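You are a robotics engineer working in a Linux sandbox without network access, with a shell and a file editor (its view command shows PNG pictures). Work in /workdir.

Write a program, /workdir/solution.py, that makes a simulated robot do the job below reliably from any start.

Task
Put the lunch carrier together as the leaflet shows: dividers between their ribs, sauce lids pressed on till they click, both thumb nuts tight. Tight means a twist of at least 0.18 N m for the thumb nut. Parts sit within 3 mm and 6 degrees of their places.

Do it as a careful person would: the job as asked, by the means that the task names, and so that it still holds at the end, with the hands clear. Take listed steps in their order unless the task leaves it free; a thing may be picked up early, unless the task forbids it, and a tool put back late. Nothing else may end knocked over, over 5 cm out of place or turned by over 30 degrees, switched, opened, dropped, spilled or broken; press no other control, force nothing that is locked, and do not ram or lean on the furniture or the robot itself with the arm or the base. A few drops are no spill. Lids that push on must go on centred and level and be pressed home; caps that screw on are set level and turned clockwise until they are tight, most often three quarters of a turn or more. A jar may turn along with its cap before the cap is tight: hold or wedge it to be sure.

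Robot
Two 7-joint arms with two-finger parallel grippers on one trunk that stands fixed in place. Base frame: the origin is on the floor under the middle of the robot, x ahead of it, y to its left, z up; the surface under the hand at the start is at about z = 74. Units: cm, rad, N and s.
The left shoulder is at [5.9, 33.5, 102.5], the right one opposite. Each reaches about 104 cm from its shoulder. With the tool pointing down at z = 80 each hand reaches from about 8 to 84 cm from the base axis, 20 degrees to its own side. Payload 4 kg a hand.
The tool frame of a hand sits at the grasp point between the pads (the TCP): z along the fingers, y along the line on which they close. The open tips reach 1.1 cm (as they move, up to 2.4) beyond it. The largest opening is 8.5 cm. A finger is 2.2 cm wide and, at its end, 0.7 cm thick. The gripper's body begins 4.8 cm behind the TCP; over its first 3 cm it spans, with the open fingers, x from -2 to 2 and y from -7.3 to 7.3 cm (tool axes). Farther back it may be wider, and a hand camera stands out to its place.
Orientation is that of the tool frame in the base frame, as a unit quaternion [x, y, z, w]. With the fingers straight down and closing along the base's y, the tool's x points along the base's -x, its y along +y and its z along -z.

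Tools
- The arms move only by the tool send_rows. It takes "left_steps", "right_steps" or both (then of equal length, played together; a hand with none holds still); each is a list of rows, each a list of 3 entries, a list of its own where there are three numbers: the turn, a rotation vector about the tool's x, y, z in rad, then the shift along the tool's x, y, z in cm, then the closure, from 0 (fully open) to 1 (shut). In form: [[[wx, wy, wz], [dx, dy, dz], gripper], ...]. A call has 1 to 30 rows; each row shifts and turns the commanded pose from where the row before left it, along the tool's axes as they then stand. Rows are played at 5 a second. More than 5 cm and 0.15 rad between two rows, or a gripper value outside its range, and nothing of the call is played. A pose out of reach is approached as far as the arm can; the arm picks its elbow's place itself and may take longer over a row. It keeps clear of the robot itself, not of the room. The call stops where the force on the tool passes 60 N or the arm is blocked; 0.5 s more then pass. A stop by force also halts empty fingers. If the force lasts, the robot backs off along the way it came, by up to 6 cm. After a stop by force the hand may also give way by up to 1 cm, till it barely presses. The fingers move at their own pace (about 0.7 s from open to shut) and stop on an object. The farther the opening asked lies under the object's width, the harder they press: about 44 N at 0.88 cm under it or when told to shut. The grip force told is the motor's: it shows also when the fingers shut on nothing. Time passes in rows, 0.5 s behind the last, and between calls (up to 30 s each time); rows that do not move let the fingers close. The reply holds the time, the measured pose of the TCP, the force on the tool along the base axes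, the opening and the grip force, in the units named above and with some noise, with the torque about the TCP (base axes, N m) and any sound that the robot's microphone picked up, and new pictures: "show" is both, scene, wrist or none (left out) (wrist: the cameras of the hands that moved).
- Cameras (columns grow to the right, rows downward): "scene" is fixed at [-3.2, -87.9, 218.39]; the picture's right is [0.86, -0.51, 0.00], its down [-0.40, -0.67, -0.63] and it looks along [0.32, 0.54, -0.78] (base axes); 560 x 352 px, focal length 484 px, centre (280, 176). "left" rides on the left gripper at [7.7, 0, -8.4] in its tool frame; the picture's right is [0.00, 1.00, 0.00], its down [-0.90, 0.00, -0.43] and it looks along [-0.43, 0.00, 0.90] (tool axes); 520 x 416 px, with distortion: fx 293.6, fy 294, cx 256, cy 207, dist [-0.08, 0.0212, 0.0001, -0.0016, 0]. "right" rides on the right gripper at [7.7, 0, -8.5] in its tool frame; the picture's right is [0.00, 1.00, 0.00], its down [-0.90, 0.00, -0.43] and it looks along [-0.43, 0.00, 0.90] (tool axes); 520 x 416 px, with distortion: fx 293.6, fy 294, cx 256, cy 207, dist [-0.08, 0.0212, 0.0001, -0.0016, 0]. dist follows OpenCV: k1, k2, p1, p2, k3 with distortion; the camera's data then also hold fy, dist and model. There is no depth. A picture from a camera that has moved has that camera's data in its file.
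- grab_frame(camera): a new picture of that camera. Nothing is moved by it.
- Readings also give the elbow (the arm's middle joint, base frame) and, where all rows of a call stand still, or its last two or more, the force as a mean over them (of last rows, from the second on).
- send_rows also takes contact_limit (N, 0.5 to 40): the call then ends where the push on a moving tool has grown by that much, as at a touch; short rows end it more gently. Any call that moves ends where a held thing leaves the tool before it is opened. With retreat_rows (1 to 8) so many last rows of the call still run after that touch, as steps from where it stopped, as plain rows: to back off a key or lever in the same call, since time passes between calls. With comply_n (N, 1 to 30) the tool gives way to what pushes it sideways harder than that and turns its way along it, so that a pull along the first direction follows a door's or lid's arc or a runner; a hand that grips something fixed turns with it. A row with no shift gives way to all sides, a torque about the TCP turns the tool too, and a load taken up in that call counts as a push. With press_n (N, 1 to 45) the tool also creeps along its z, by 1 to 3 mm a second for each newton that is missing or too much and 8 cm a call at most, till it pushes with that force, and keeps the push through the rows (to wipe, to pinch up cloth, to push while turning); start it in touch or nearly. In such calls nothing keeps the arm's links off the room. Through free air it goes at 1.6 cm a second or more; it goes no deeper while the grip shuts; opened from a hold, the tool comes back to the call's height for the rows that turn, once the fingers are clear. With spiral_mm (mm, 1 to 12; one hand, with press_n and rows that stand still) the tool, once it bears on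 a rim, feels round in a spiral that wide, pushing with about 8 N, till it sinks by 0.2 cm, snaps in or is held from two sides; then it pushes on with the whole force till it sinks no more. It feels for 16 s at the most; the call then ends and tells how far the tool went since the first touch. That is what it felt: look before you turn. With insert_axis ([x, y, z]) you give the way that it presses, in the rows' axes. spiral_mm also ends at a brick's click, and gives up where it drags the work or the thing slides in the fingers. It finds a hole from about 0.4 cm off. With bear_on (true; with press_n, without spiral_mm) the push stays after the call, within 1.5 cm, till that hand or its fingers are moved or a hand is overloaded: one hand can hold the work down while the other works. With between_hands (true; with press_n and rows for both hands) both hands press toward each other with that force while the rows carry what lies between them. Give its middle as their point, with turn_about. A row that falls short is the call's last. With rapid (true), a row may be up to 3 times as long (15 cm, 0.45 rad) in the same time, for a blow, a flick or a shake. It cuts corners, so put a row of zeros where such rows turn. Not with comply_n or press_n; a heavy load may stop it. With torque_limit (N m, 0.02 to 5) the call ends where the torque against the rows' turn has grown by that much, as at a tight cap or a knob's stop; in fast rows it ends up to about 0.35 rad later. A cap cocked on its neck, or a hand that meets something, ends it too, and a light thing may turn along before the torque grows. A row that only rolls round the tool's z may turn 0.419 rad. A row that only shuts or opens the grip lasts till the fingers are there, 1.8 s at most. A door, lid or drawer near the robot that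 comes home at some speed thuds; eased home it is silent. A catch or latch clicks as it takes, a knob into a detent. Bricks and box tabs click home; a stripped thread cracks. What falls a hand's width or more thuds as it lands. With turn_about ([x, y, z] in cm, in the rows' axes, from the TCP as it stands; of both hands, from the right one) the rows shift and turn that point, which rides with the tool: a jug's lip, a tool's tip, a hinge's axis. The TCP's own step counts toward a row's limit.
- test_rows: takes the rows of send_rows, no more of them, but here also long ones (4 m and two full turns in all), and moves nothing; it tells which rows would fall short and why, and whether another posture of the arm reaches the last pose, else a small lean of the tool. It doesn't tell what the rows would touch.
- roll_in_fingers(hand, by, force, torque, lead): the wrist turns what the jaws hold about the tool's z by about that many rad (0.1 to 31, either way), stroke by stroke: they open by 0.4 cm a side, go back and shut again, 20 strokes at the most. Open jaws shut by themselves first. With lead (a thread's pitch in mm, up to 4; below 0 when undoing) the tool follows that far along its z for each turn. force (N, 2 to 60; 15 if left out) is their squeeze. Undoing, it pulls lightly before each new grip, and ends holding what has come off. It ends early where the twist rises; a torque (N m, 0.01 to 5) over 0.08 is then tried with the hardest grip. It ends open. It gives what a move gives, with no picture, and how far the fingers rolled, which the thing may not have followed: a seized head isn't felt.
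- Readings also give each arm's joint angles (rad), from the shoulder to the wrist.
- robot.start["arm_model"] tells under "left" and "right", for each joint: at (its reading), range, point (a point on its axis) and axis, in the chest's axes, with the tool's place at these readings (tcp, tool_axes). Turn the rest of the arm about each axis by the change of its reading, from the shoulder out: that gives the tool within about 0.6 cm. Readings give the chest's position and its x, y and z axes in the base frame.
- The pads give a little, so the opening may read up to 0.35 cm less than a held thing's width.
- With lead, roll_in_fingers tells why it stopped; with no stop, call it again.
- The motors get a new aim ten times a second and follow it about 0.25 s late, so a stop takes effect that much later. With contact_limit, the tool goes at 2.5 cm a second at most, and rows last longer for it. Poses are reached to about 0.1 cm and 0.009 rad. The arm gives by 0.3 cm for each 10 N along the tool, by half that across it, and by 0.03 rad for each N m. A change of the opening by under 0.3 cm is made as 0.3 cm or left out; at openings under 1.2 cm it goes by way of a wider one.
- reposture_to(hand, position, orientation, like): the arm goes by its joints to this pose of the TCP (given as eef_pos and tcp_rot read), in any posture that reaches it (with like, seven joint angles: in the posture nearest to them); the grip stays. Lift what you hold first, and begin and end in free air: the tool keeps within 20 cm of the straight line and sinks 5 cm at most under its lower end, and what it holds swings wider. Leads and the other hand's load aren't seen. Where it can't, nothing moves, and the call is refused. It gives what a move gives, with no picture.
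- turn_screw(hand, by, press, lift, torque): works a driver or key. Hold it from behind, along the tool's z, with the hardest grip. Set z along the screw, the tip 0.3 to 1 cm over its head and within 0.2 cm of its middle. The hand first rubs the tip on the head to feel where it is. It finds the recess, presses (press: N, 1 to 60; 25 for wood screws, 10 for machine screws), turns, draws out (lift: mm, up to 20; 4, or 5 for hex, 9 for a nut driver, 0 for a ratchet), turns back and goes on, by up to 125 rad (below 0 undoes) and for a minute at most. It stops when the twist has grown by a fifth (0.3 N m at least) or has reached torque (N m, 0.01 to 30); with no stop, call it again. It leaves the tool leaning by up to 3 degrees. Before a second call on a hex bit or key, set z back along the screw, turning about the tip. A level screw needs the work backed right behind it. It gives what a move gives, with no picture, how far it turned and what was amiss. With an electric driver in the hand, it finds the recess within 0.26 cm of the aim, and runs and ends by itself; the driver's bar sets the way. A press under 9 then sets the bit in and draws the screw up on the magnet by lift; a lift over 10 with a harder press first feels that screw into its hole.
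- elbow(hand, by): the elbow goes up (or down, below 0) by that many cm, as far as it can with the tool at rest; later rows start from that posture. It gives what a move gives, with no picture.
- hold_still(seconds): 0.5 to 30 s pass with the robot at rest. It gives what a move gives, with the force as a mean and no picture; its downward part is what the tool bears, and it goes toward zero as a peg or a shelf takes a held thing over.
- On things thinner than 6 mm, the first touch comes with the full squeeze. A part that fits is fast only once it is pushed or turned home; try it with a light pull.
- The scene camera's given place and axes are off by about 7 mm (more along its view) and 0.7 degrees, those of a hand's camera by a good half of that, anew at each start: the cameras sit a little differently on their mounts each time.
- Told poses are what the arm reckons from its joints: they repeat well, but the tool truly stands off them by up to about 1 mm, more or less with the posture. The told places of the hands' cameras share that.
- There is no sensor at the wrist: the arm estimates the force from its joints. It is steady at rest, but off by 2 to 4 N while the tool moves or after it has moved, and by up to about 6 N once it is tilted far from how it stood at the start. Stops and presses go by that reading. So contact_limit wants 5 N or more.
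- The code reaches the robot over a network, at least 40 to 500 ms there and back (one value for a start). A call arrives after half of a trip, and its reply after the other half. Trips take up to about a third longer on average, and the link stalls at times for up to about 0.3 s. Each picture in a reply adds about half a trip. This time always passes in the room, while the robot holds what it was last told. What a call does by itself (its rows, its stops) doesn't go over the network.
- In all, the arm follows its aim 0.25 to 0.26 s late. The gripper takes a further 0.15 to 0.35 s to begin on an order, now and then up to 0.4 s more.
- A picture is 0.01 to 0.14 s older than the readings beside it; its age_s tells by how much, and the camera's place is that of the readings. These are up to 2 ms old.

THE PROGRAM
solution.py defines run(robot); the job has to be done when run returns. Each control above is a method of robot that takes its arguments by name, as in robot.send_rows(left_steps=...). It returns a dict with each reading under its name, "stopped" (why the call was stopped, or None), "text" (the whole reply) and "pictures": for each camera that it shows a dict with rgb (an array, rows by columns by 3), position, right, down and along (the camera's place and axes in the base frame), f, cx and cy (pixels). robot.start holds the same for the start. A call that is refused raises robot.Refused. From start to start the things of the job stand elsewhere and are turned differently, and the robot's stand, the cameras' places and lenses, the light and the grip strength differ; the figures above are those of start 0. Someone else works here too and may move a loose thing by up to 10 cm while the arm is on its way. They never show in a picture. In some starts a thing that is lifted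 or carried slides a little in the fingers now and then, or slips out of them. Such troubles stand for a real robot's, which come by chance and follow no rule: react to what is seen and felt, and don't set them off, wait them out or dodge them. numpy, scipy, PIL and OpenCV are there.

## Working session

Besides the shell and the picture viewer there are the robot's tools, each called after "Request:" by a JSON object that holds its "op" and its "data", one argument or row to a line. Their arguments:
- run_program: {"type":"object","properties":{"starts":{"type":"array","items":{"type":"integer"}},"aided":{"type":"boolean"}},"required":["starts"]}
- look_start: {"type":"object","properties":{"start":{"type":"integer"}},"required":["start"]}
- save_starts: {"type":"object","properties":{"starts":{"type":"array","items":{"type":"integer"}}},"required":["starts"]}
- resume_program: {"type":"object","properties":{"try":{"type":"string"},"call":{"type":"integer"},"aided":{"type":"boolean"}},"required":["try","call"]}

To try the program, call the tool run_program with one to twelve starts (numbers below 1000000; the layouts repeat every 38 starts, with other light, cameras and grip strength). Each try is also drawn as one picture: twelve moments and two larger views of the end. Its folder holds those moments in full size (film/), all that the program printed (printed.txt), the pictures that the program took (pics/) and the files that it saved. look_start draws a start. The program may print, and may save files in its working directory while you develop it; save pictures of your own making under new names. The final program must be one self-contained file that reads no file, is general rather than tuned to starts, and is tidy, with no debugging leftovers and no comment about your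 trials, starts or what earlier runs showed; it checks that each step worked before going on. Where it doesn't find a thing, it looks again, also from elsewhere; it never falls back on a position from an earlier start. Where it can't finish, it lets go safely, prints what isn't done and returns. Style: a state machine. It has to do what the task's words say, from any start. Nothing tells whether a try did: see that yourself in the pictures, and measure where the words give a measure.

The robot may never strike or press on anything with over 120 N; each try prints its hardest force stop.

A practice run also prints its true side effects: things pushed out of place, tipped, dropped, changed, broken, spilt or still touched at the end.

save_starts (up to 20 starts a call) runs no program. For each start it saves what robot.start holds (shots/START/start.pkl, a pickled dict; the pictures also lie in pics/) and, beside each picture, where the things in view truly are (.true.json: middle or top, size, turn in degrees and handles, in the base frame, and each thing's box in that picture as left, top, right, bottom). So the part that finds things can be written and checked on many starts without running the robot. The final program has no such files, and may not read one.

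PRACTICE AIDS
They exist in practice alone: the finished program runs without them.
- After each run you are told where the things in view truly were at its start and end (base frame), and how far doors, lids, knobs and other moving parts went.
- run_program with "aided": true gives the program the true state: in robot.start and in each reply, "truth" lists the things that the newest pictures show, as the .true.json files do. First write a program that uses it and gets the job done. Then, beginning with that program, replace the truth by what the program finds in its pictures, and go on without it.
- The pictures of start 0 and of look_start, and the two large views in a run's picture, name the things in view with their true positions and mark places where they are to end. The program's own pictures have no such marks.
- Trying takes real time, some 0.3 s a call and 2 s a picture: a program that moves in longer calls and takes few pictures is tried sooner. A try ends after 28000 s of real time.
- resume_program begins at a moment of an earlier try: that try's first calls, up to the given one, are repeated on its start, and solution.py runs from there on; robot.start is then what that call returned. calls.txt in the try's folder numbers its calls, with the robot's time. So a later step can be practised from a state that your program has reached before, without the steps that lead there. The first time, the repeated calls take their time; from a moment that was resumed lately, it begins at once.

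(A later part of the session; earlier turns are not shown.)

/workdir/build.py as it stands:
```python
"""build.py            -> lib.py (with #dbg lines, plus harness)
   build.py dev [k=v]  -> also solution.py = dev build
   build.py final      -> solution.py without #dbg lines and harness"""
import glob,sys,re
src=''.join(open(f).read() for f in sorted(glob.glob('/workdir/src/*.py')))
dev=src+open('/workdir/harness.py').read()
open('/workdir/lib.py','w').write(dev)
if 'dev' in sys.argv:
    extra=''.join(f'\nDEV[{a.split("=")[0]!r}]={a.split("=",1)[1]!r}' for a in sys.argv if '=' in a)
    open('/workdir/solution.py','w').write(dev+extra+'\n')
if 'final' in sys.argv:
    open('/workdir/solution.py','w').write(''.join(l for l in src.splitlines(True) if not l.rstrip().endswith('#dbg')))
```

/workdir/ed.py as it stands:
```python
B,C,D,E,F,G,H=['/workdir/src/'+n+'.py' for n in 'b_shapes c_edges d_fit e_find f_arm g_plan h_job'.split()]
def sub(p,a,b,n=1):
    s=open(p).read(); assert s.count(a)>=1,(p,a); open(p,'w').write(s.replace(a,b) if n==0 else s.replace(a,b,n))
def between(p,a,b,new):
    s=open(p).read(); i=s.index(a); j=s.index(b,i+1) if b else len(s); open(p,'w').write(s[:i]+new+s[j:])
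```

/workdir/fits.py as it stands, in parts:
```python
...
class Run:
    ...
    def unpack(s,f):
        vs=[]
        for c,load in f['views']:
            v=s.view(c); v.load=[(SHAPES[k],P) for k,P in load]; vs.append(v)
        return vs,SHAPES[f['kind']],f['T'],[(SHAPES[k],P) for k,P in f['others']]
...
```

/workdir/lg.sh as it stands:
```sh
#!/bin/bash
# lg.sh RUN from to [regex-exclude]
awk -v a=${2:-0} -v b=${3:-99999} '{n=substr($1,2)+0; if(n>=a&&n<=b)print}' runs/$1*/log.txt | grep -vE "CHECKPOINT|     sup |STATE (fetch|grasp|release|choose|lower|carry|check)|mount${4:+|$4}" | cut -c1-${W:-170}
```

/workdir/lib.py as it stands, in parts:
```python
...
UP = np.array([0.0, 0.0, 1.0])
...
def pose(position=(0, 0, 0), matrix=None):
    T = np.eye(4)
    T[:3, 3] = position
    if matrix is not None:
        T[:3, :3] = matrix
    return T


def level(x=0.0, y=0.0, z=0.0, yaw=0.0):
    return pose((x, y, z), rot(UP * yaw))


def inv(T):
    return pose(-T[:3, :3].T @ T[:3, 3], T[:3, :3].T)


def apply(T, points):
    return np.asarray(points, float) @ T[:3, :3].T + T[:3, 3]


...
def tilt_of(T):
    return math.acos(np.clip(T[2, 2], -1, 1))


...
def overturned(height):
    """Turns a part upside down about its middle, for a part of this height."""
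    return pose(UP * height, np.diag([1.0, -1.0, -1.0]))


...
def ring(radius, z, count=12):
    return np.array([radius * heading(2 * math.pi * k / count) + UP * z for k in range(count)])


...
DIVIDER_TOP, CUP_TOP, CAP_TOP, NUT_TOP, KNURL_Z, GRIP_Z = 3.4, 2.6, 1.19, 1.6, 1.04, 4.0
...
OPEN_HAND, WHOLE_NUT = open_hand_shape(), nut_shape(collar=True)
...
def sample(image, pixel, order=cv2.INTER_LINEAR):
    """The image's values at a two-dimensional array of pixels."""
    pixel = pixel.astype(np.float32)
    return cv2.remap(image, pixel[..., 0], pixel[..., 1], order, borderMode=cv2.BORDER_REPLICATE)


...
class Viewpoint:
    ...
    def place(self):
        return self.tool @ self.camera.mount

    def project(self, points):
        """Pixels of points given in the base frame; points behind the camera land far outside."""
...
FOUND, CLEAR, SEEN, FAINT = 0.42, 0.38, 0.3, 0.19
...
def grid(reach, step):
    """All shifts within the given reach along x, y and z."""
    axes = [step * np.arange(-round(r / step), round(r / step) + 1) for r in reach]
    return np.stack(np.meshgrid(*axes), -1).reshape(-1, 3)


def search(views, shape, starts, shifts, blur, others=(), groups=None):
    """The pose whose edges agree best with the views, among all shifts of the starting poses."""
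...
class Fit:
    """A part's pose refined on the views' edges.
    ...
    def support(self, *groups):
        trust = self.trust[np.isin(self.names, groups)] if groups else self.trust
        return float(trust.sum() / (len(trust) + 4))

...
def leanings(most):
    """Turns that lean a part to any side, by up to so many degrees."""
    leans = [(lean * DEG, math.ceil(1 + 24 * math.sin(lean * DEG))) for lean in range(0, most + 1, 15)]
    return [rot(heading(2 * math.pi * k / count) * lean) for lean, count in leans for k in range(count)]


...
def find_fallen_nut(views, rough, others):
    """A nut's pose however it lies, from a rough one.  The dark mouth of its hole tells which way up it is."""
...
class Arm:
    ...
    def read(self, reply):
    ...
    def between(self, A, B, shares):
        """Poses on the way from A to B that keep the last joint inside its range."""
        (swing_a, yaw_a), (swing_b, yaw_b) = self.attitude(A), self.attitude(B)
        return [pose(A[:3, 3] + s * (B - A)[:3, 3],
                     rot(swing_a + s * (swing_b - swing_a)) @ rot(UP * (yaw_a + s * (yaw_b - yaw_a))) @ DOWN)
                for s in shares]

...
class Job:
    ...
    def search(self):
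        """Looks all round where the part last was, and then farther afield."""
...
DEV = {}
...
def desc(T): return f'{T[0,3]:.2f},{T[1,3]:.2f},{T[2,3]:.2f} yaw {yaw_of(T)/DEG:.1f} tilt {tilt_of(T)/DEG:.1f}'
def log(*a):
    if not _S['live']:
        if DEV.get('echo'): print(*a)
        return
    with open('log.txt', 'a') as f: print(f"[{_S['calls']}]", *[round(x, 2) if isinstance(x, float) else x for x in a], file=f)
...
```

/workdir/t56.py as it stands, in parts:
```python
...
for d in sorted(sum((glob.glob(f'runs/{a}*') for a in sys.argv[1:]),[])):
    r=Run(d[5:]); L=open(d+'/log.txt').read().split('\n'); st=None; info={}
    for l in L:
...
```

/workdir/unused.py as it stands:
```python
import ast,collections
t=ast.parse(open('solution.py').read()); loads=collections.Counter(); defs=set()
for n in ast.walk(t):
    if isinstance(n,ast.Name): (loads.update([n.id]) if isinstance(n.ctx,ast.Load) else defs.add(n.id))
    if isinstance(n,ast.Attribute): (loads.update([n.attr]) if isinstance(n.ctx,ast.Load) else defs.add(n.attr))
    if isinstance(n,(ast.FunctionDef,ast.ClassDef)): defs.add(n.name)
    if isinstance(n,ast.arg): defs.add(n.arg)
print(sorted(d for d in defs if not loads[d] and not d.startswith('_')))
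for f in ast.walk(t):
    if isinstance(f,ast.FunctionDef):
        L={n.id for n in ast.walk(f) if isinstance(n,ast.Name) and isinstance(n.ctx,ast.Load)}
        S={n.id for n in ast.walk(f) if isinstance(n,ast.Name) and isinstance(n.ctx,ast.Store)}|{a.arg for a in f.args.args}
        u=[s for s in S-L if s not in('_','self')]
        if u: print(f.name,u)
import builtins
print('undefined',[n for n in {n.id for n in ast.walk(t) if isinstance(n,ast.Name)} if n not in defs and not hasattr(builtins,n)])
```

```bash
cd /workdir; W=200 ./lg.sh 032_start125 100 140; grep -E "^\[(10[5-9]|11[0-5])\]" runs/032_start125/moves.txt | cut -c1-220; W=200 ./lg.sh 032_start122 85 112;  W=200 ./lg.sh 032_start124 66 92
```

```text
[100]   held blue pot [-0.01  0.   -0.01] [-0.04 -0.16 -0.07] 0.48
[100]   refit frame 51.91,8.01,73.91 yaw 134.7 tilt 0.1 moved [0.   0.01 0.  ] sup 0.67 276 [0.02 0.02 0.09]
[105]   settled [ 0.04 -0.02 14.76] [-0.07  0.21  0.09] [ 0.9 -0.9 -0.3]
[107]   held blue pot [0.   0.   0.01] [-0.1   0.04  0.04] 0.48
[110]   seated [-0.02 -0.07  0.51] [-0.6 -0.3  2. ]
[110] SETBACK it does not go in
[110] STATE recover blue pot
[114]   held blue pot [0.05 0.05 0.77] [-0.35  0.84 -3.07] 0.44
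[116]   held blue pot [-0.01 -0.    0.  ] [ 0.28 -0.16  0.03] 0.44
[118]   held blue pot [ 0.01 -0.    0.  ] [-0.15  0.2  -0.  ] 0.44
[120]   held blue pot [ 0.02  0.02 -0.02] [-0.04  0.08  0.02] 0.44
[120]   refit frame 52.00,7.97,73.98 yaw 136.8 tilt 0.2 moved [ 0.09 -0.04  0.07] sup 0.59 560 [0.02 0.02 0.06]
[122]   held blue pot [-0.03 -0.01  0.01] [-0.18 -0.23 -0.12] 0.44
[122]   refit frame 52.01,7.97,74.00 yaw 136.8 tilt 0.2 moved [0.01 0.   0.02] sup 0.6 643 [0.02 0.02 0.06]
[127]   settled [-0.   -0.01 14.79] [-0.18 -0.54 -0.39] [-0.4  0.6 -0.9]
[129]   held blue pot [ 0.  0. -0.] [0.02 0.02 0.02] 0.44
[131]   seated [ 0.06  0.03 -0.03] [-1.  -0.1  5.6]
[138]   refit blue pot 52.09,7.97,74.48 yaw 136.7 tilt 0.3 moved [ 0.01 -0.03  0.05] sup 0.58 385 [0.03 0.03 0.03]
[138]   refit frame 52.00,7.98,73.94 yaw 136.7 tilt 0.1 moved [-0.    0.01 -0.06] sup 0.6 215 [0.02 0.02 0.06]
[138]   rel [-0.05 -0.06  0.09] tilt 0.32 yaw 0.02
[138] END real 686.29 cpu 53.72
[105] send_rows left 1 {'contact_limit': 10} [48.18, 4.6, 94.81] F [0.9, -0.9, -0.3] T [0.16, 0.19, 0.01] gap 0.48 35.3  | 
[106] send_rows left 4 {'contact_limit': 6} [48.11, 4.65, 93.55] F [0.6, -0.3, -1.1] T [0.11, 0.1, 0.17] gap 0.48 34.8  | 
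[107] send_rows left 1 {'show': 'wrist'} [48.1, 4.65, 93.57] F [0.6, -0.4, -1.1] T [0.11, 0.11, 0.17] gap 0.48 35.5  | 
[108] send_rows left 27 {'contact_limit': 7} [48.12, 4.53, 80.63] F [0.2, 0.0, 0.0] T [0.14, 0.17, 0.15] gap 0.44 35.3 stopped in row 26 (left hand): the force on the tool changed by as much as was asked; the commanded p
[109] send_rows left 2 {'contact_limit': 7} [48.11, 4.56, 80.58] F [-0.6, 0.3, 0.8] T [0.16, -0.02, -0.01] gap 0.44 35.0 stopped in row 2 (left hand): the force on the tool changed by as much as was asked; the commanded 
[110] send_rows left 2 {'contact_limit': 12} [48.12, 4.54, 80.56] F [-0.6, -0.3, 2.0] T [0.34, -0.09, 0.01] gap 0.44 35.2 stopped in row 2 (left hand): the force on the tool changed by as much as was asked; the commanded
[111] send_rows left 3 {} [48.12, 4.54, 80.56] F [-0.4, -0.5, 1.7] T [0.34, -0.09, 0.03] gap 0.44 35.1  | 
[112] send_rows left 11 {} [48.21, 4.63, 96.01] F [0.1, -0.6, -1.8] T [0.09, 0.11, 0.01] gap 0.44 35.5  | 
[113] send_rows left 11 {} [49.7, 14.49, 103.39] F [0.7, -2.1, 0.4] T [0.27, 0.13, 0.17] gap 0.44 34.9  | 
[114] send_rows left 1 {'show': 'wrist'} [49.69, 14.49, 103.45] F [1.0, -2.2, 0.2] T [0.29, 0.14, 0.17] gap 0.44 35.1  | 
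[115] send_rows left 22 {} [47.57, 5.44, 106.45] F [1.2, -0.3, -0.5] T [0.15, 0.31, 0.09] gap 0.44 35.1  | 
[85]   at grasp [-0.01 -0.03 -0.04] gap 0.45 38.8
[87]   held blue pot [0.02 0.05 0.01] [-0.03  0.23 -0.34] 0.45
[89]   held blue pot [-0.03 -0.01  0.02] [-0.12 -0.37 -0.11] 0.45
[89]   refit frame 51.97,7.95,73.92 yaw 134.3 tilt 0.2 moved [-0.05  0.    0.04] sup 0.56 181 [0.03 0.03 0.07]
[91]   held blue pot [-0.01  0.    0.  ] [-0.04 -0.1  -0.05] 0.45
[91]   refit frame 52.00,7.95,73.96 yaw 134.3 tilt 0.2 moved [ 0.03 -0.01  0.04] sup 0.61 270 [0.02 0.02 0.07]
[92]   settled [ 0.    0.01 14.69] [ 0.19 -0.25 -0.11] [-0.4 -0.3 -3.1]
[94]   seated [ 0.07 -0.03 14.25] [-0.1 -0.6 -2.7]
[94] SETBACK it does not go in
[94] STATE recover blue pot
[98]   held blue pot [ 0.14  0.   -0.03] [-0.05  2.13  0.03] 0.45
[98]   refit frame 51.98,7.94,73.95 yaw 134.3 tilt 0.2 moved [-0.19 -0.18 -0.01] sup 0.57 182 [0.03 0.03 0.08]
[100]   held blue pot [-0.01  0.01  0.  ] [-0.09 -0.2  -0.07] 0.45
[100]   refit frame 51.98,7.96,73.95 yaw 134.4 tilt 0.1 moved [-0.    0.02  0.  ] sup 0.61 273 [0.02 0.02 0.08]
[101]   settled [ 0.02 -0.01 14.78] [ 0.15 -0.13 -0.05] [ 0.9 -0.6 -3.5]
[103]   held blue pot [ 0.01 -0.    0.  ] [0.04 0.11 0.03] 0.45
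[104]   seated [-0.01 -0.1   0.05] [-0.7  0.3  4. ]
[111]   refit blue pot 51.98,7.88,74.43 yaw 134.3 tilt 0.2 moved [-0.04  0.   -0.05] sup 0.6 392 [0.02 0.03 0.03]
[111]   refit frame 51.98,7.97,73.91 yaw 134.3 tilt 0.1 moved [ 0.    0.01 -0.04] sup 0.55 209 [0.02 0.03 0.06]
[111]   rel [-0.04  0.09  0.07] tilt 0.24 yaw 0.02
[111] END real 537.94 cpu 46.93
[67]   settled [ 0.02 -0.03 14.82] [0.22 0.08 0.05] [ 1.5 -1.8 -2.1]
[70]   seated [ 0.03 -0.03 14.03] [ 1.3 -1.8 -0.2]
[70] SETBACK it does not go in
[70] STATE recover blue pot
[74]   held blue pot [ 0.29 -0.01 -0.04] [-0.01  4.25  0.3 ] 0.49
[74]   refit frame 52.08,7.99,74.02 yaw 133.9 tilt 0.2 moved [ 0.23  0.2  -0.02] sup 0.64 177 [0.03 0.03 0.1 ]
[76]   held blue pot [-0.    0.01  0.  ] [ 0.   -0.05 -0.07] 0.49
[76]   refit frame 52.08,8.00,74.01 yaw 134.3 tilt 0.0 moved [-0.    0.01 -0.01] sup 0.68 267 [0.02 0.02 0.08]
[81]   settled [-0.01  0.01 14.83] [-0.18 -0.22  0.22] [ 0.3 -0.8 -1.3]
[83]   held blue pot [ 0. -0.  0.] [-0.03 -0.    0.03] 0.49
[85]   seated [-0.02  0.01  0.13] [ 0.2 -0.3  3.3]
[92]   refit blue pot 52.04,8.00,74.57 yaw 134.3 tilt 0.0 moved [-0.01 -0.   -0.01] sup 0.66 396 [0.02 0.03 0.03]
[92]   refit frame 52.07,8.00,74.03 yaw 134.2 tilt 0.1 moved [-0.01  0.    0.02] sup 0.69 216 [0.02 0.02 0.05]
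[92]   rel [0.03 0.02 0.09] tilt 0.03 yaw 0.03
[92] END real 469.28 cpu 47.51
```

```bash
cd /workdir; export OMP_NUM_THREADS=1; cat > e5.py <<'EOF'
from ed import *
between(E,'def find_fallen_nut','# ------------------------------------------------------','''def find_fallen_nut(views, rough, others):
    """A nut's pose however it lies, from a rough one.

    On its side, the collar tells which end is its top.  On an end, the dark mouth of its hole does.
    """
    def mouth(T):
        contrast = 0.0
        for view in views:
            z = NUT_TOP * (apply(inv(T), view.place[:3, 3])[2] > NUT_TOP / 2)
            rings = apply(T, [ring(radius, z, 24) for radius in (0.15, 0.25, 0.32, 0.5, 0.56)])
            light = sample(view.lab, view.project(rings))[..., 0]
            contrast += (light[3:].mean() - light[:3].mean()) / len(views)
        return contrast

    middle, shifts = apply(rough, UP * KNURL_Z), grid((0.6, 0.6, 0.6), 0.15)
    starts = [search(views, WHOLE_NUT, [pose(middle, turn) @ level(z=-KNURL_Z)], shifts, 1.5, others)
              for turn in leanings(180)]
    fit = max((Fit(views, WHOLE_NUT, T, (0.5, 0.5, 0.3, 0.3), others, widths=(2, 1.5, 1.2)) for T in starts),
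              key=Fit.support)
    reverse = fit.T @ overturned(2 * KNURL_Z)
    log("  nut", desc(fit.T), fit.support(), mouth(fit.T), mouth(reverse), len(views))  #dbg
    if fit.support() < SEEN:
        return rough
    return reverse if mouth(reverse) > mouth(fit.T) + 2 * math.sin(tilt_of(fit.T)) ** 2 else fit.T


''')
EOF
python e5.py; python build.py; cat > t59.py <<'EOF'
from fits import *
import lib,time
lib.DEV['echo']=1
for run in sys.argv[1:]:
    r=Run(run); L=open(r.d+'/log.txt').read().split('\n')
    cs=[int(l[1:l.index(']')]) for l in L if '   nut ' in l]
    for f in r.fits:
        if f['call'] in cs and f['kind']=='nut':
            vs,sh,T,o=r.unpack(f)
            t=[x for x in vs[-1].truth if 'nut' in x['name'] and np.hypot(*(np.array(x['centre'][:2])-T[:2,3]))<4][0]
            R=find_fallen_nut(vs,T,o); print(run,f['call'],'->',desc(R),np.round(apply(R,UP*.8),2),'truth',t['centre'],t.get('tilt'),flush=True)
EOF
(python t59.py 032_start120 > v/a.txt & python t59.py 032_start116 032_start118 > v/b.txt; wait); cat v/a.txt v/b.txt
```

```text
  nut 48.42,-27.82,73.45 yaw -0.0 tilt 2.4 0.7864983815947253 1.5388435 5.3625035 6
032_start120 65 -> 48.49,-27.77,75.53 yaw -0.0 tilt 177.6 [ 48.47 -27.79  74.73] truth [48.5, -27.8, 74.8] 180
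  nut 57.16,30.10,75.24 yaw -6.1 tilt 89.8 0.6032165948166051 1.3423195 1.4955859 3
032_start120 91 -> 57.16,30.10,75.24 yaw -6.1 tilt 89.8 [57.08 29.3  75.24] truth [57.1, 29.3, 75.2] 90
  nut 57.18,30.12,75.23 yaw -6.4 tilt 91.6 0.6328681761766353 1.6581599 1.8992131 3
032_start120 113 -> 57.18,30.12,75.23 yaw -6.4 tilt 91.6 [57.09 29.33 75.21] truth [57.1, 29.3, 75.2] 90
  nut 57.10,29.04,73.46 yaw -0.1 tilt 2.9 0.7732561688350501 6.300917 28.076908 3
032_start120 140 -> 57.06,28.94,75.53 yaw -0.1 tilt 177.1 [57.08 28.98 74.73] truth [57.1, 29.0, 74.8] 180
  nut 57.49,30.04,75.19 yaw -3.2 tilt 90.3 0.6032617625308273 1.7186079 2.1511667 3
032_start120 163 -> 57.49,30.04,75.19 yaw -3.2 tilt 90.3 [57.45 29.24 75.19] truth [57.5, 29.3, 75.2] 90
  nut 57.10,28.99,73.50 yaw -0.0 tilt 2.4 0.7712080708443245 7.936004 29.641705 3
032_start120 186 -> 57.03,28.93,75.58 yaw -0.0 tilt 177.6 [57.05 28.95 74.78] truth [57.1, 29.0, 74.8] 180
  nut 57.43,30.07,75.15 yaw -0.7 tilt 87.5 0.5557473511080631 2.139835 2.4810448 3
032_start120 209 -> 57.43,30.07,75.15 yaw -0.7 tilt 87.5 [57.42 29.27 75.18] truth [57.4, 29.3, 75.2] 90
  nut 57.10,28.62,73.47 yaw -0.0 tilt 1.8 0.762808811554827 9.787469 28.356697 3
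032_start120 232 -> 57.04,28.63,75.55 yaw -0.0 tilt 178.2 [57.06 28.63 74.75] truth [57.1, 28.6, 74.8] 180
  nut 57.18,29.98,75.19 yaw -5.7 tilt 90.0 0.6156823449211182 1.6077468 1.4680195 3
032_start120 254 -> 57.18,29.98,75.19 yaw -5.7 tilt 90.0 [57.1  29.19 75.19] truth [57.1, 29.2, 75.2] 90
  nut 56.92,28.98,74.03 yaw -0.3 tilt 4.5 0.6000827536931966 27.469837 8.795681 3
032_start120 276 -> 56.92,28.98,74.03 yaw -0.3 tilt 4.5 [56.98 29.   74.82] truth [57.0, 29.0, 74.8] 0
  nut 53.70,-24.10,74.30 yaw 0.0 tilt 3.4 0.68848172106033 2.611814 7.9022036 6
032_start116 65 -> 53.82,-24.11,76.37 yaw 0.0 tilt 176.6 [ 53.77 -24.11  75.58] truth [52.6, -20.6, 75.6] 0
  nut 58.09,24.02,75.16 yaw -14.2 tilt 90.5 0.655521901238597 6.479103 0.70381016 4
032_start116 92 -> 58.09,24.02,75.16 yaw -14.2 tilt 90.5 [57.9  23.24 75.16] truth [57.9, 23.3, 75.2] 90
  nut 58.03,22.89,74.00 yaw 0.0 tilt 0.5 0.8002162762917201 13.311035 6.846846 3
032_start116 115 -> 58.03,22.89,74.00 yaw 0.0 tilt 0.5 [58.02 22.89 74.8 ] truth [58.0, 22.9, 74.8] 0
  nut 55.28,-31.91,74.74 yaw -0.0 tilt 1.5 0.7670039310328464 8.062688 3.4068005 6
032_start118 65 -> 55.28,-31.91,74.74 yaw -0.0 tilt 1.5 [ 55.3  -31.9   75.54] truth [55.2, -31.9, 75.6] 0
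```

```bash
cd /workdir; export OMP_NUM_THREADS=1; python build.py dev; rm -rf src_033; cp -r src src_033; python unused.py; tail -3 solution.py
```

```text
['layer', 'persistent_id', 'persistent_load', 'restore', 'scores', 'true_parts']
__init__ ['layer']
persistent_id ['s']
undefined ['math', 'cv2', 'Rotation', '_tm', 'np', 'setback', 'itertools', '_tb', '_pk', 'refusal']
        log(_tb.format_exc()); print(_tb.format_exc()[-600:])
    log('END real', _tm.time() - t0, 'cpu', _tm.process_time())
```

Request:
{"op": "run_program", "data": {
  "starts": [182,184,178,191,192,193,194,195,196,197,198,199],
  "aided": true
}}

```text
start 182: the program ran to its end; ended at 1478 s after 664 calls; force stops 0; side effects: none; picture: runs/033_start182/film.png
truly, at the start (base frame, cm): lunch carrier frame middle [62.4, 7.9, 83.8], turned -81.0 degrees; blue enamel pot middle [71.0, 30.1, 77.5], turned -45.0 degrees; steel pot lid middle [73.8, -10.1, 75.6], turned -144.0 degrees; pot divider middle [62.2, -25.0, 76.5], turned -90.0 degrees; white enamel pot middle [53.2, 52.3, 77.5], turned -84.0 degrees; steel pot lid middle [72.7, -25.0, 75.6], turned -90.0 degrees; pot divider middle [56.7, -25.0, 76.5], turned -90.0 degrees; red enamel pot middle [71.0, 44.8, 77.5], turned -45.0 degrees; steel pot lid middle [58.9, -10.5, 75.6], turned -90.0 degrees; yellow sauce cup middle [54.3, 39.6, 76.1], turned -62.0 degrees; orange sauce cup middle [51.0, 12.3, 75.3], turned 147.0 degrees; handle bar middle [48.9, -12.0, 77.2], turned -90.0 degrees; yellow sauce lid middle [50.7, 26.4, 75.4], turned 180.0 degrees; thumb nut middle [49.7, -24.5, 75.6], turned 180.0 degrees; orange sauce lid middle [50.7, 33.6, 75.4], turned 180.0 degrees; thumb nut middle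 [49.7, -30.3, 75.6], turned 180.0 degrees
truly, at the end (base frame, cm): lunch carrier frame middle [52.2, 7.9, 83.8], turned -48.0 degrees; blue enamel pot middle [52.2, 7.9, 77.2], turned -48.0 degrees; steel pot lid middle [52.2, 7.9, 90.9], turned -165.0 degrees; white enamel pot middle [52.1, 7.9, 83.0], turned -48.0 degrees; steel pot lid middle [52.2, 7.9, 85.2], turned -63.0 degrees; red enamel pot middle [52.1, 8.0, 88.7], turned -48.0 degrees; steel pot lid middle [52.3, 7.9, 79.4], turned -93.0 degrees; yellow sauce cup middle [53.8, 6.2, 87.7], turned -47.0 degrees; orange sauce cup middle [50.5, 9.8, 87.7], turned 162.0 degrees; handle bar middle [52.2, 7.8, 94.1], turned -48.0 degrees; yellow sauce lid middle [53.8, 6.2, 89.1], turned -125.0 degrees; orange sauce lid middle [50.5, 9.8, 89.2], turned -90.0 degrees; thumb nut middle [56.6, 3.0, 92.9], turned 1.0 degrees; enamel pot board middle [62.7, 37.6, 74.4], turned -90.0 degrees
Setback with the divider: it slipped out of the fingers
Setback with the red pot: it slipped out of the fingers
The lunch carrier is put together.

start 184: the program ran to its end; ended at 1598 s after 670 calls; force stops 0; side effects: none; picture: runs/033_start184/film.png
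truly, at the start (base frame, cm): lunch carrier frame middle [67.0, 8.4, 83.8], turned 29.0 degrees; blue enamel pot middle [71.0, 29.5, 77.5], turned -45.0 degrees; steel pot lid middle [75.1, -9.9, 75.6], turned -29.0 degrees; pot divider middle [62.8, -25.6, 76.5], turned -92.0 degrees; white enamel pot middle [53.9, 48.5, 77.5], turned 84.0 degrees; steel pot lid middle [73.3, -25.9, 75.6], turned -92.0 degrees; pot divider middle [57.3, -25.5, 76.5], turned -92.0 degrees; red enamel pot middle [71.0, 44.2, 77.5], turned -45.0 degrees; steel pot lid middle [59.9, -11.0, 75.6], turned -92.0 degrees; yellow sauce cup middle [58.2, 33.0, 76.1], turned -90.0 degrees; orange sauce cup middle [58.2, 25.8, 76.1], turned -90.0 degrees; handle bar middle [49.9, -12.2, 77.2], turned -92.0 degrees; yellow sauce lid middle [50.7, 25.8, 75.4], turned 180.0 degrees; thumb nut middle [50.3, -24.8, 75.6], turned 178.0 degrees; orange sauce lid middle [50.7, 33.0, 75.4], turned 180.0 degrees; thumb nut middle [50.2, -30.6, 75.6], turned 178.0 degrees
truly, at the end (base frame, cm): lunch carrier frame middle [52.6, 6.8, 83.8], turned -47.0 degrees; blue enamel pot middle [52.5, 6.8, 77.3], turned -47.0 degrees; steel pot lid middle [52.7, 6.9, 90.9], turned -19.0 degrees; white enamel pot middle [52.5, 6.9, 83.0], turned 133.0 degrees; steel pot lid middle [52.5, 6.9, 85.2], turned -67.0 degrees; red enamel pot middle [52.6, 6.9, 88.7], turned -47.0 degrees; steel pot lid middle [52.6, 6.9, 79.4], turned -82.0 degrees; yellow sauce cup middle [54.3, 5.1, 87.7], turned -63.0 degrees; orange sauce cup middle [51.0, 8.6, 87.7], turned -79.0 degrees; handle bar middle [52.7, 6.8, 94.1], turned -47.0 degrees; yellow sauce lid middle [54.3, 5.1, 89.1], turned -122.0 degrees; thumb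 nut middle [57.1, 2.0, 92.9], turned 0.0 degrees; orange sauce lid middle [51.0, 8.6, 89.1], turned -94.0 degrees; thumb nut middle [48.1, 11.6, 92.9], turned -102.0 degrees; enamel pot board middle [62.7, 37.0, 74.4], turned -90.0 degrees
Setback with the orange cap: it has been moved
The lunch carrier is put together.

start 178: the program ran to its end; ended at 1399 s after 623 calls; force stops 0; side effects: none; picture: runs/033_start178/film.png
truly, at the start (base frame, cm): lunch carrier frame middle [60.9, 7.7, 83.8], turned -156.0 degrees; blue enamel pot middle [70.9, 26.2, 77.5], turned 179.0 degrees; steel pot lid middle [72.3, -12.6, 75.6], turned -93.0 degrees; pot divider middle [61.0, -26.4, 76.5], turned -93.0 degrees; white enamel pot middle [52.6, 43.0, 77.5], turned -46.0 degrees; steel pot lid middle [72.2, -26.6, 75.6], turned 151.0 degrees; pot divider middle [55.5, -26.1, 76.5], turned -93.0 degrees; red enamel pot middle [78.9, 44.2, 77.4], turned -15.0 degrees; steel pot lid middle [58.5, -11.8, 75.6], turned -93.0 degrees; yellow sauce cup middle [56.2, 31.7, 76.1], turned -91.0 degrees; orange sauce cup middle [56.0, 24.5, 76.1], turned -91.0 degrees; handle bar middle [48.5, -12.7, 77.2], turned -93.0 degrees; yellow sauce lid middle [47.5, 23.7, 75.4], turned 3.0 degrees; thumb nut middle [48.5, -25.2, 75.6], turned 177.0 degrees; orange sauce lid middle [48.7, 31.9, 75.4], turned 179.0 degrees; thumb nut middle [48.2, -31.0, 75.6], turned 177.0 degrees
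truly, at the end (base frame, cm): lunch carrier frame middle [53.3, 6.7, 83.8], turned 135.0 degrees; blue enamel pot middle [53.3, 6.8, 77.3], turned 135.0 degrees; white enamel pot middle [53.4, 6.8, 83.0], turned -45.0 degrees; steel pot lid middle [53.4, 6.8, 85.2], turned 169.0 degrees; red enamel pot middle [53.3, 6.8, 88.7], turned -45.0 degrees; steel pot lid middle [53.3, 6.9, 79.4], turned -90.0 degrees; yellow sauce cup middle [55.1, 5.1, 87.7], turned -48.0 degrees; orange sauce cup middle [51.7, 8.5, 87.7], turned -75.0 degrees; handle bar middle [53.4, 6.8, 94.1], turned -46.0 degrees; yellow sauce lid middle [55.1, 5.1, 89.1], turned 64.0 degrees; orange sauce lid middle [51.7, 8.5, 89.2], turned -92.0 degrees; enamel pot board middle [60.8, 35.6, 74.4], turned -91.0 degrees
Setback with the orange cup: it has been moved
The lunch carrier is put together.

start 191: the program ran to its end; ended at 1403 s after 649 calls; force stops 0; side effects: none; picture: runs/033_start191/film.png
truly, at the start (base frame, cm): lunch carrier frame middle [67.6, 13.7, 83.8], turned 11.0 degrees; blue enamel pot middle [70.6, 35.2, 77.5], turned -52.0 degrees; steel pot lid middle [72.8, -6.5, 75.6], turned -93.0 degrees; pot divider middle [61.6, -20.4, 76.5], turned -93.0 degrees; white enamel pot middle [49.8, 55.2, 77.5], turned 44.0 degrees; steel pot lid middle [70.2, -21.3, 75.6], turned -116.0 degrees; pot divider middle [56.1, -20.1, 76.5], turned -93.0 degrees; red enamel pot middle [77.5, 50.5, 77.5], turned 170.0 degrees; steel pot lid middle [59.1, -5.8, 75.6], turned -93.0 degrees; yellow sauce cup middle [58.3, 40.2, 76.1], turned -97.0 degrees; orange sauce cup middle [57.4, 33.1, 76.1], turned -97.0 degrees; handle bar middle [49.0,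 -6.8, 77.2], turned -93.0 degrees; yellow sauce lid middle [50.0, 34.0, 75.4], turned 173.0 degrees; thumb nut middle [49.2, -19.3, 75.6], turned 177.0 degrees; orange sauce lid middle [50.9, 41.2, 75.4], turned 173.0 degrees; thumb nut middle [48.9, -25.1, 75.6], turned 177.0 degrees
truly, at the end (base frame, cm): lunch carrier frame middle [50.0, 10.9, 83.8], turned -48.0 degrees; blue enamel pot middle [50.0, 10.9, 77.2], turned -47.0 degrees; white enamel pot middle [49.9, 11.0, 83.0], turned 133.0 degrees; steel pot lid middle [50.0, 10.9, 85.2], turned -87.0 degrees; red enamel pot middle [50.0, 10.9, 88.7], turned 133.0 degrees; steel pot lid middle [50.0, 10.9, 79.4], turned -80.0 degrees; yellow sauce cup middle [51.7, 9.0, 87.7], turned -57.0 degrees; orange sauce cup middle [48.4, 12.6, 87.7], turned -85.0 degrees; handle bar middle [50.0, 10.9, 94.1], turned -48.0 degrees; yellow sauce lid middle [51.7, 9.0, 89.1], turned -103.0 degrees; orange sauce lid middle [48.5, 12.6, 89.2], turned -103.0 degrees; enamel pot board middle [63.3, 43.7, 74.4], turned -97.0 degrees
Setback with the lid: it slipped out of the fingers
Setback with the lid: it slipped out of the fingers
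The lunch carrier is put together.

start 192: the program ran to its end; ended at 1515 s after 665 calls; force stops 0; side effects: none; picture: runs/033_start192/film.png
truly, at the start (base frame, cm): lunch carrier frame middle [69.2, 15.4, 83.8], turned 170.0 degrees; blue enamel pot middle [73.7, 31.0, 77.5], turned -168.0 degrees; steel pot lid middle [75.4, -6.3, 75.6], turned -89.0 degrees; pot divider middle [65.1, -21.0, 76.5], turned -89.0 degrees; white enamel pot middle [48.6, 55.3, 77.5], turned -161.0 degrees; steel pot lid middle [75.6, -20.8, 75.6], turned -89.0 degrees; pot divider middle [59.6, -21.0, 76.5], turned -89.0 degrees; red enamel pot middle [70.0, 49.2, 77.5], turned -45.0 degrees; steel pot lid middle [61.6, -6.5, 75.6], turned -89.0 degrees; yellow sauce cup middle [57.3, 37.9, 76.1], turned -90.0 degrees; orange sauce cup middle [51.4, 7.9, 75.3], turned 80.0 degrees; handle bar middle [51.6, -8.2, 77.2], turned -89.0 degrees; yellow sauce lid middle [49.8, 30.7, 75.4], turned -180.0 degrees; thumb nut middle [52.6, -20.6, 75.6], turned -179.0 degrees; orange sauce lid middle [49.8, 37.9, 75.4], turned -180.0 degrees; thumb nut middle [52.7, -26.4, 75.6], turned -179.0 degrees
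truly, at the end (base frame, cm): lunch carrier frame middle [50.2, 10.2, 83.8], turned 133.0 degrees; blue enamel pot middle [50.3, 10.2, 77.2], turned -47.0 degrees; steel pot lid middle [50.2, 10.2, 90.9], turned -76.0 degrees; white enamel pot middle [50.2, 10.2, 83.0], turned 132.0 degrees; steel pot lid middle [50.3, 10.2, 85.2], turned -61.0 degrees; red enamel pot middle [50.2, 10.2, 88.7], turned -47.0 degrees; steel pot lid middle [50.3, 10.2, 79.4], turned -77.0 degrees; yellow sauce cup middle [51.9, 8.4, 87.7], turned -80.0 degrees; orange sauce cup middle [48.7, 12.0, 87.7], turned 100.0 degrees; handle bar middle [50.3, 10.2, 94.1], turned -48.0 degrees; yellow sauce lid middle [51.9, 8.4, 89.1], turned -123.0 degrees; thumb nut middle [45.7, 15.1, 92.9], turned -153.0 degrees; orange sauce lid middle [48.6, 12.0, 89.2], turned -95.0 degrees; thumb nut middle [54.7, 5.3, 92.9], turned -163.0 degrees; enamel pot board middle [61.8, 41.9, 74.4], turned -90.0 degrees
Setback with the nut: it has been moved
The lunch carrier is put together.

start 193: the program ran to its end; ended at 1515 s after 648 calls; force stops 0; side effects: none; picture: runs/033_start193/film.png
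truly, at the start (base frame, cm): lunch carrier frame middle [67.0, 10.7, 83.8], turned -92.0 degrees; blue enamel pot middle [80.4, 26.8, 77.5], turned 171.0 degrees; steel pot lid middle [78.5, -12.3, 75.6], turned -96.0 degrees; pot divider middle [66.6, -25.6, 76.5], turned -96.0 degrees; white enamel pot middle [59.4, 44.2, 77.5], turned -45.0 degrees; steel pot lid middle [77.1, -26.7, 75.6], turned -96.0 degrees; pot divider middle [61.1, -25.1, 76.5], turned -96.0 degrees; red enamel pot middle [79.7, 44.6, 77.5], turned -151.0 degrees; steel pot lid middle [64.8, -10.9, 75.6], turned -96.0 degrees; yellow sauce cup middle [63.2, 33.0, 76.1], turned -90.0 degrees; orange sauce cup middle [57.0, 15.7, 75.3], turned 66.0 degrees; handle bar middle [54.7, -11.4, 77.2], turned -96.0 degrees; yellow sauce lid middle [55.7, 25.8, 75.4], turned 180.0 degrees; thumb nut middle [54.2, -23.9, 75.6], turned 174.0 degrees; orange sauce lid middle [55.7, 33.0, 75.4], turned 180.0 degrees; thumb nut middle [53.6, -29.6, 75.6], turned 174.0 degrees
truly, at the end (base frame, cm): lunch carrier frame middle [54.2, 5.8, 83.8], turned -48.0 degrees; blue enamel pot middle [54.1, 5.9, 77.3], turned 132.0 degrees; steel pot lid middle [54.3, 5.9, 90.9], turned -80.0 degrees; white enamel pot middle [54.2, 5.9, 83.0], turned -48.0 degrees; steel pot lid middle [54.3, 5.8, 85.2], turned -68.0 degrees; red enamel pot middle [54.2, 5.8, 88.7], turned -48.0 degrees; steel pot lid middle [54.2, 5.9, 79.4], turned -99.0 degrees; yellow sauce cup middle [55.9, 4.1, 87.7], turned -51.0 degrees; orange sauce cup middle [52.6, 7.7, 87.7], turned 44.0 degrees; handle bar middle [54.3, 5.8, 94.1], turned -48.0 degrees; yellow sauce lid middle [56.0, 4.0, 89.2], turned -121.0 degrees; thumb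 nut middle [49.8, 10.8, 92.9], turned -115.0 degrees; orange sauce lid middle [52.7, 7.7, 89.2], turned -92.0 degrees; thumb nut middle [58.6, 0.9, 92.9], turned 2.0 degrees; enamel pot board middle [67.7, 37.0, 74.4], turned -90.0 degrees
The lunch carrier is put together.

start 194: the program ran to its end; ended at 1483 s after 634 calls; force stops 0; side effects: none; picture: runs/033_start194/film.png
truly, at the start (base frame, cm): lunch carrier frame middle [69.3, 2.8, 83.8], turned -87.0 degrees; blue enamel pot middle [76.0, 24.5, 77.5], turned -45.0 degrees; steel pot lid middle [77.7, -15.5, 75.6], turned -90.0 degrees; pot divider middle [67.2, -30.0, 76.5], turned -90.0 degrees; white enamel pot middle [57.6, 49.3, 77.3], turned -67.0 degrees; steel pot lid middle [77.7, -30.0, 75.6], turned -90.0 degrees; pot divider middle [61.7, -30.0, 76.5], turned -90.0 degrees; red enamel pot middle [76.0, 39.2, 77.5], turned -45.0 degrees; steel pot lid middle [63.9, -15.5, 75.6], turned -90.0 degrees; yellow sauce cup middle [63.2, 28.0, 76.1], turned -90.0 degrees; orange sauce cup middle [57.7, 9.8, 75.3], turned -126.0 degrees; handle bar middle [52.4, -18.6, 77.2], turned 100.0 degrees; yellow sauce lid middle [55.7, 20.8, 75.4], turned 180.0 degrees; thumb nut middle [56.0, -29.6, 75.6], turned -11.0 degrees; orange sauce lid middle [55.7, 28.0, 75.4], turned 180.0 degrees; thumb nut middle [57.6, -37.3, 75.6], turned 127.0 degrees
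truly, at the end (base frame, cm): lunch carrier frame middle [55.2, -0.2, 83.8], turned -48.0 degrees; blue enamel pot middle [55.2, -0.2, 77.2], turned -48.0 degrees; steel pot lid middle [55.2, -0.2, 90.9], turned -78.0 degrees; white enamel pot middle [55.1, -0.1, 83.0], turned -48.0 degrees; steel pot lid middle [55.2, -0.1, 85.2], turned -60.0 degrees; red enamel pot middle [55.1, -0.2, 88.7], turned -48.0 degrees; steel pot lid middle [55.3, -0.2, 79.4], turned -81.0 degrees; yellow sauce cup middle [56.9, -2.1, 87.7], turned -138.0 degrees; orange sauce cup middle [53.4, 1.5, 87.7], turned -157.0 degrees; handle bar middle [55.2, -0.2, 94.1], turned 132.0 degrees; yellow sauce lid middle [56.9, -2.1, 89.1], turned -120.0 degrees; thumb nut middle [59.6, -5.1, 92.9], turned -155.0 degrees; orange sauce lid middle [53.4, 1.5, 89.1], turned -93.0 degrees; thumb nut middle [50.7, 4.7, 92.9], turned 104.0 degrees; enamel pot board middle [67.7, 32.0, 74.4], turned -90.0 degrees
The lunch carrier is put together.

start 195: the program ran to its end; ended at 1433 s after 687 calls; force stops 0; side effects: none; picture: runs/033_start195/film.png
truly, at the start (base frame, cm): lunch carrier frame middle [65.4, 10.1, 83.8], turned -81.0 degrees; blue enamel pot middle [70.7, 30.4, 77.5], turned -46.0 degrees; steel pot lid middle [73.8, -11.1, 75.6], turned -92.0 degrees; pot divider middle [62.8, -25.3, 76.5], turned -92.0 degrees; white enamel pot middle [51.8, 52.1, 77.5], turned -86.0 degrees; steel pot lid middle [75.3, -24.9, 75.6], turned 84.0 degrees; pot divider middle [57.3, -25.2, 76.5], turned -92.0 degrees; red enamel pot middle [70.9, 45.1, 77.5], turned -46.0 degrees; steel pot lid middle [60.0, -10.7, 75.6], turned -92.0 degrees; yellow sauce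 cup middle [58.0, 34.0, 76.1], turned -91.0 degrees; orange sauce cup middle [50.9, 9.3, 75.3], turned -112.0 degrees; handle bar middle [49.9, -11.9, 77.2], turned -92.0 degrees; yellow sauce lid middle [50.4, 27.0, 75.4], turned 179.0 degrees; thumb nut middle [50.4, -24.5, 75.6], turned 178.0 degrees; orange sauce lid middle [50.5, 34.2, 75.4], turned 179.0 degrees; thumb nut middle [49.1, -28.9, 75.6], turned 7.0 degrees
truly, at the end (base frame, cm): lunch carrier frame middle [51.8, 8.2, 83.8], turned -47.0 degrees; blue enamel pot middle [51.8, 8.2, 77.2], turned -47.0 degrees; white enamel pot middle [51.8, 8.3, 83.0], turned -47.0 degrees; steel pot lid middle [51.8, 8.2, 85.2], turned 112.0 degrees; red enamel pot middle [51.8, 8.2, 88.7], turned -47.0 degrees; steel pot lid middle [51.8, 8.2, 79.4], turned -92.0 degrees; yellow sauce cup middle [53.5, 6.5, 87.7], turned -60.0 degrees; orange sauce cup middle [50.2, 10.0, 87.7], turned 166.0 degrees; handle bar middle [51.8, 8.3, 94.1], turned -47.0 degrees; yellow sauce lid middle [53.5, 6.5, 89.1], turned -120.0 degrees; orange sauce lid middle [50.3, 10.0, 89.2], turned -93.0 degrees; thumb nut middle [56.3, 3.4, 92.9], turned -121.0 degrees; enamel pot board middle [62.5, 38.0, 74.4], turned -91.0 degrees
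Setback with the lid: it has been moved
The lunch carrier is put together.

start 196: the program ran to its end; ended at 1607 s after 659 calls; force stops 0; side effects: none; picture: runs/033_start196/film.png
truly, at the start (base frame, cm): lunch carrier frame middle [64.7, 19.8, 83.8], turned -86.0 degrees; blue enamel pot middle [70.3, 40.3, 77.5], turned -44.0 degrees; steel pot lid middle [72.7, -0.5, 75.6], turned -90.0 degrees; pot divider middle [62.2, -15.0, 76.5], turned -90.0 degrees; white enamel pot middle [48.7, 63.4, 77.5], turned -68.0 degrees; steel pot lid middle [72.7, -15.0, 75.6], turned -90.0 degrees; pot divider middle [56.7, -15.0, 76.5], turned -90.0 degrees; red enamel pot middle [69.9, 55.0, 77.5], turned -44.0 degrees; steel pot lid middle [58.9, -0.5, 75.6], turned -90.0 degrees; yellow sauce cup middle [57.4, 43.5, 76.1], turned -89.0 degrees; orange sauce cup middle [51.1, 16.1, 75.3], turned 41.0 degrees; handle bar middle [48.9, -2.0, 77.2], turned -90.0 degrees; yellow sauce lid middle [50.1, 36.1, 75.4], turned -179.0 degrees; thumb nut middle [49.7, -14.5, 75.6], turned 180.0 degrees; orange sauce lid middle [49.9, 43.3, 75.4], turned -179.0 degrees; thumb nut middle [49.0, -21.9, 75.6], turned -34.0 degrees
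truly, at the end (base frame, cm): lunch carrier frame middle [49.2, 15.1, 83.8], turned -48.0 degrees; blue enamel pot middle [49.2, 15.2, 77.2], turned -48.0 degrees; steel pot lid middle [49.3, 15.1, 90.9], turned -75.0 degrees; white enamel pot middle [49.2, 15.2, 83.0], turned -48.0 degrees; steel pot lid middle [49.3, 15.2, 85.2], turned -63.0 degrees; red enamel pot middle [49.3, 15.2, 88.7], turned -48.0 degrees; steel pot lid middle [49.3, 15.3, 79.4], turned -81.0 degrees; yellow sauce cup middle [50.8, 13.4, 87.7], turned -71.0 degrees; orange sauce cup middle [47.6, 17.0, 87.7], turned -10.0 degrees; handle bar middle [49.3, 15.1, 94.1], turned -48.0 degrees; yellow sauce lid middle [50.8, 13.4, 89.1], turned -111.0 degrees; thumb nut middle [44.9, 20.1, 92.9], turned -149.0 degrees; orange sauce lid middle [47.6, 17.0, 89.2], turned -91.0 degrees; enamel pot board middle [61.8, 47.6, 74.4], turned -89.0 degrees
Setback with the divider: it has moved in the fingers
The lunch carrier is put together.

start 197: the program ran to its end; ended at 1362 s after 606 calls; force stops 0; side effects: none; picture: runs/033_start197/film.png
truly, at the start (base frame, cm): lunch carrier frame middle [71.3, 16.3, 83.8], turned -172.0 degrees; blue enamel pot middle [75.8, 34.8, 77.5], turned -44.0 degrees; steel pot lid middle [80.2, -7.9, 75.6], turned -92.0 degrees; pot divider middle [69.3, -22.1, 76.5], turned -92.0 degrees; white enamel pot middle [56.0, 52.1, 77.5], turned 78.0 degrees; steel pot lid middle [79.8, -22.4, 75.6], turned -92.0 degrees; pot divider middle [63.8, -21.9, 76.5], turned -92.0 degrees; red enamel pot middle [75.6, 49.5, 77.5], turned -44.0 degrees; steel pot lid middle [66.4, -7.5, 75.6], turned -92.0 degrees; yellow sauce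 cup middle [63.0, 38.1, 76.1], turned -89.0 degrees; orange sauce cup middle [57.8, 12.3, 75.3], turned -35.0 degrees; handle bar middle [56.4, -8.7, 77.2], turned -92.0 degrees; yellow sauce lid middle [55.6, 30.7, 75.4], turned -179.0 degrees; thumb nut middle [56.8, -21.2, 75.6], turned 178.0 degrees; orange sauce lid middle [55.5, 37.9, 75.4], turned -179.0 degrees; thumb nut middle [56.7, -27.0, 75.6], turned 178.0 degrees
truly, at the end (base frame, cm): lunch carrier frame middle [55.8, 8.0, 83.8], turned 131.0 degrees; blue enamel pot middle [55.8, 8.0, 77.2], turned -49.0 degrees; white enamel pot middle [55.8, 8.1, 83.0], turned 131.0 degrees; steel pot lid middle [55.9, 8.1, 85.2], turned -108.0 degrees; red enamel pot middle [55.8, 8.0, 88.7], turned -48.0 degrees; steel pot lid middle [55.9, 8.1, 79.4], turned -92.0 degrees; yellow sauce cup middle [57.5, 6.2, 87.7], turned -49.0 degrees; orange sauce cup middle [54.3, 9.9, 87.7], turned -38.0 degrees; yellow sauce lid middle [57.5, 6.2, 89.1], turned -127.0 degrees; orange sauce lid middle [54.2, 9.9, 89.2], turned -96.0 degrees; enamel pot board middle [67.4, 42.1, 74.4], turned -89.0 degrees
The lunch carrier is put together.

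start 198: the program ran to its end; ended at 523 s after 250 calls; force stops 0; side effects: none; picture: runs/033_start198/film.png
truly, at the start (base frame, cm): lunch carrier frame middle [69.6, 10.1, 83.8], turned 162.0 degrees; blue enamel pot middle [71.0, 29.5, 77.5], turned -45.0 degrees; steel pot lid middle [72.7, -10.5, 75.6], turned -90.0 degrees; pot divider middle [62.2, -25.0, 76.5], turned -90.0 degrees; white enamel pot middle [52.9, 54.1, 77.3], turned 101.0 degrees; steel pot lid middle [72.7, -25.0, 75.6], turned -90.0 degrees; pot divider middle [56.7, -25.0, 76.5], turned -90.0 degrees; red enamel pot middle [71.0, 44.2, 77.5], turned -45.0 degrees; steel pot lid middle [57.7, -11.5, 75.6], turned 152.0 degrees; yellow sauce cup middle [45.2, 39.7, 75.9], turned 8.0 degrees; orange sauce cup middle [52.5, 13.9, 75.3], turned -18.0 degrees; handle bar middle [46.2, -13.4, 77.2], turned -90.0 degrees; yellow sauce lid middle [50.7, 25.8, 75.4], turned -180.0 degrees; thumb nut middle [49.8, -25.8, 75.6], turned -168.0 degrees; orange sauce lid middle [50.7, 33.0, 75.4], turned -180.0 degrees; thumb nut middle [50.5, -32.3, 75.6], turned 63.0 degrees
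truly, at the end (base frame, cm): lunch carrier frame middle [51.8, 8.1, 83.8], turned 134.0 degrees; blue enamel pot middle [51.8, 8.2, 77.2], turned -46.0 degrees; steel pot lid middle [72.7, -10.5, 75.6], turned -90.0 degrees; white enamel pot middle [51.8, 8.2, 83.0], turned 134.0 degrees; steel pot lid middle [50.3, -0.2, 79.0], turned -42.0 degrees; red enamel pot middle [71.0, 44.2, 77.5], turned -45.0 degrees; yellow sauce cup middle [45.2, 39.7, 75.9], turned 8.0 degrees; orange sauce cup middle [58.9, 29.0, 76.1], turned -17.0 degrees; handle bar middle [46.2, -13.4, 77.2], turned -90.0 degrees; yellow sauce lid middle [50.7, 25.8, 75.4], turned -180.0 degrees; thumb nut middle [49.8, -25.8, 75.6], turned -168.0 degrees; orange sauce lid middle [50.7, 33.0, 75.4], turned -180.0 degrees; thumb nut middle [50.5, -32.3, 75.6], turned 63.0 degrees; enamel pot board middle [62.7, 37.0, 74.4], turned -90.0 degrees
Setback with the lid: it does not go in
Setback with the lid: it slipped out of the fingers
The lid is not to be found.
Not done: lid, red pot, yellow cup, orange cup, yellow cap, orange cap, lid, bar, nut, nut, tightening the nuts

start 199: the program ran to its end; ended at 1418 s after 624 calls; force stops 0; side effects: none; picture: runs/033_start199/film.png
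truly, at the start (base frame, cm): lunch carrier frame middle [65.5, -2.0, 83.8], turned -92.0 degrees; blue enamel pot middle [70.8, 20.3, 77.5], turned -47.0 degrees; steel pot lid middle [72.7, -20.5, 75.6], turned -90.0 degrees; pot divider middle [62.2, -35.0, 76.5], turned -90.0 degrees; white enamel pot middle [51.0, 45.2, 77.4], turned -89.0 degrees; steel pot lid middle [72.7, -35.0, 75.6], turned -90.0 degrees; pot divider middle [56.7, -35.0, 76.5], turned -90.0 degrees; red enamel pot middle [71.2, 35.0, 77.5], turned -47.0 degrees; steel pot lid middle [58.9, -20.5, 75.6], turned -90.0 degrees; yellow sauce cup middle [51.0, 32.9, 76.1], turned 87.0 degrees; orange sauce cup middle [52.4, 4.8, 75.3], turned -144.0 degrees; handle bar middle [48.9, -22.0, 77.2], turned -90.0 degrees; yellow sauce lid middle [50.4, 17.2, 75.4], turned 178.0 degrees; thumb nut middle [51.2, -33.1, 75.6], turned 44.0 degrees; orange sauce lid middle [50.6, 24.4, 75.4], turned 178.0 degrees; thumb nut middle [50.9, -42.0, 75.6], turned 79.0 degrees
truly, at the end (base frame, cm): lunch carrier frame middle [54.0, -1.1, 83.8], turned -47.0 degrees; blue enamel pot middle [53.9, -1.1, 77.2], turned -47.0 degrees; white enamel pot middle [54.0, -1.1, 83.0], turned -47.0 degrees; steel pot lid middle [54.1, -1.1, 85.2], turned -60.0 degrees; red enamel pot middle [53.9, -1.0, 88.7], turned -47.0 degrees; steel pot lid middle [54.0, -1.1, 79.4], turned -90.0 degrees; yellow sauce cup middle [55.6, -2.7, 87.7], turned 121.0 degrees; orange sauce cup middle [52.3, 0.8, 87.7], turned -143.0 degrees; yellow sauce lid middle [55.6, -2.8, 89.1], turned -122.0 degrees; orange sauce lid middle [52.3, 0.8, 89.1], turned -102.0 degrees; enamel pot board middle [62.7, 28.1, 74.4], turned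 -92.0 degrees; pot lid board middle [62.7, -28.0, 75.1], turned -90.0 degrees
The lunch carrier is put together.
```

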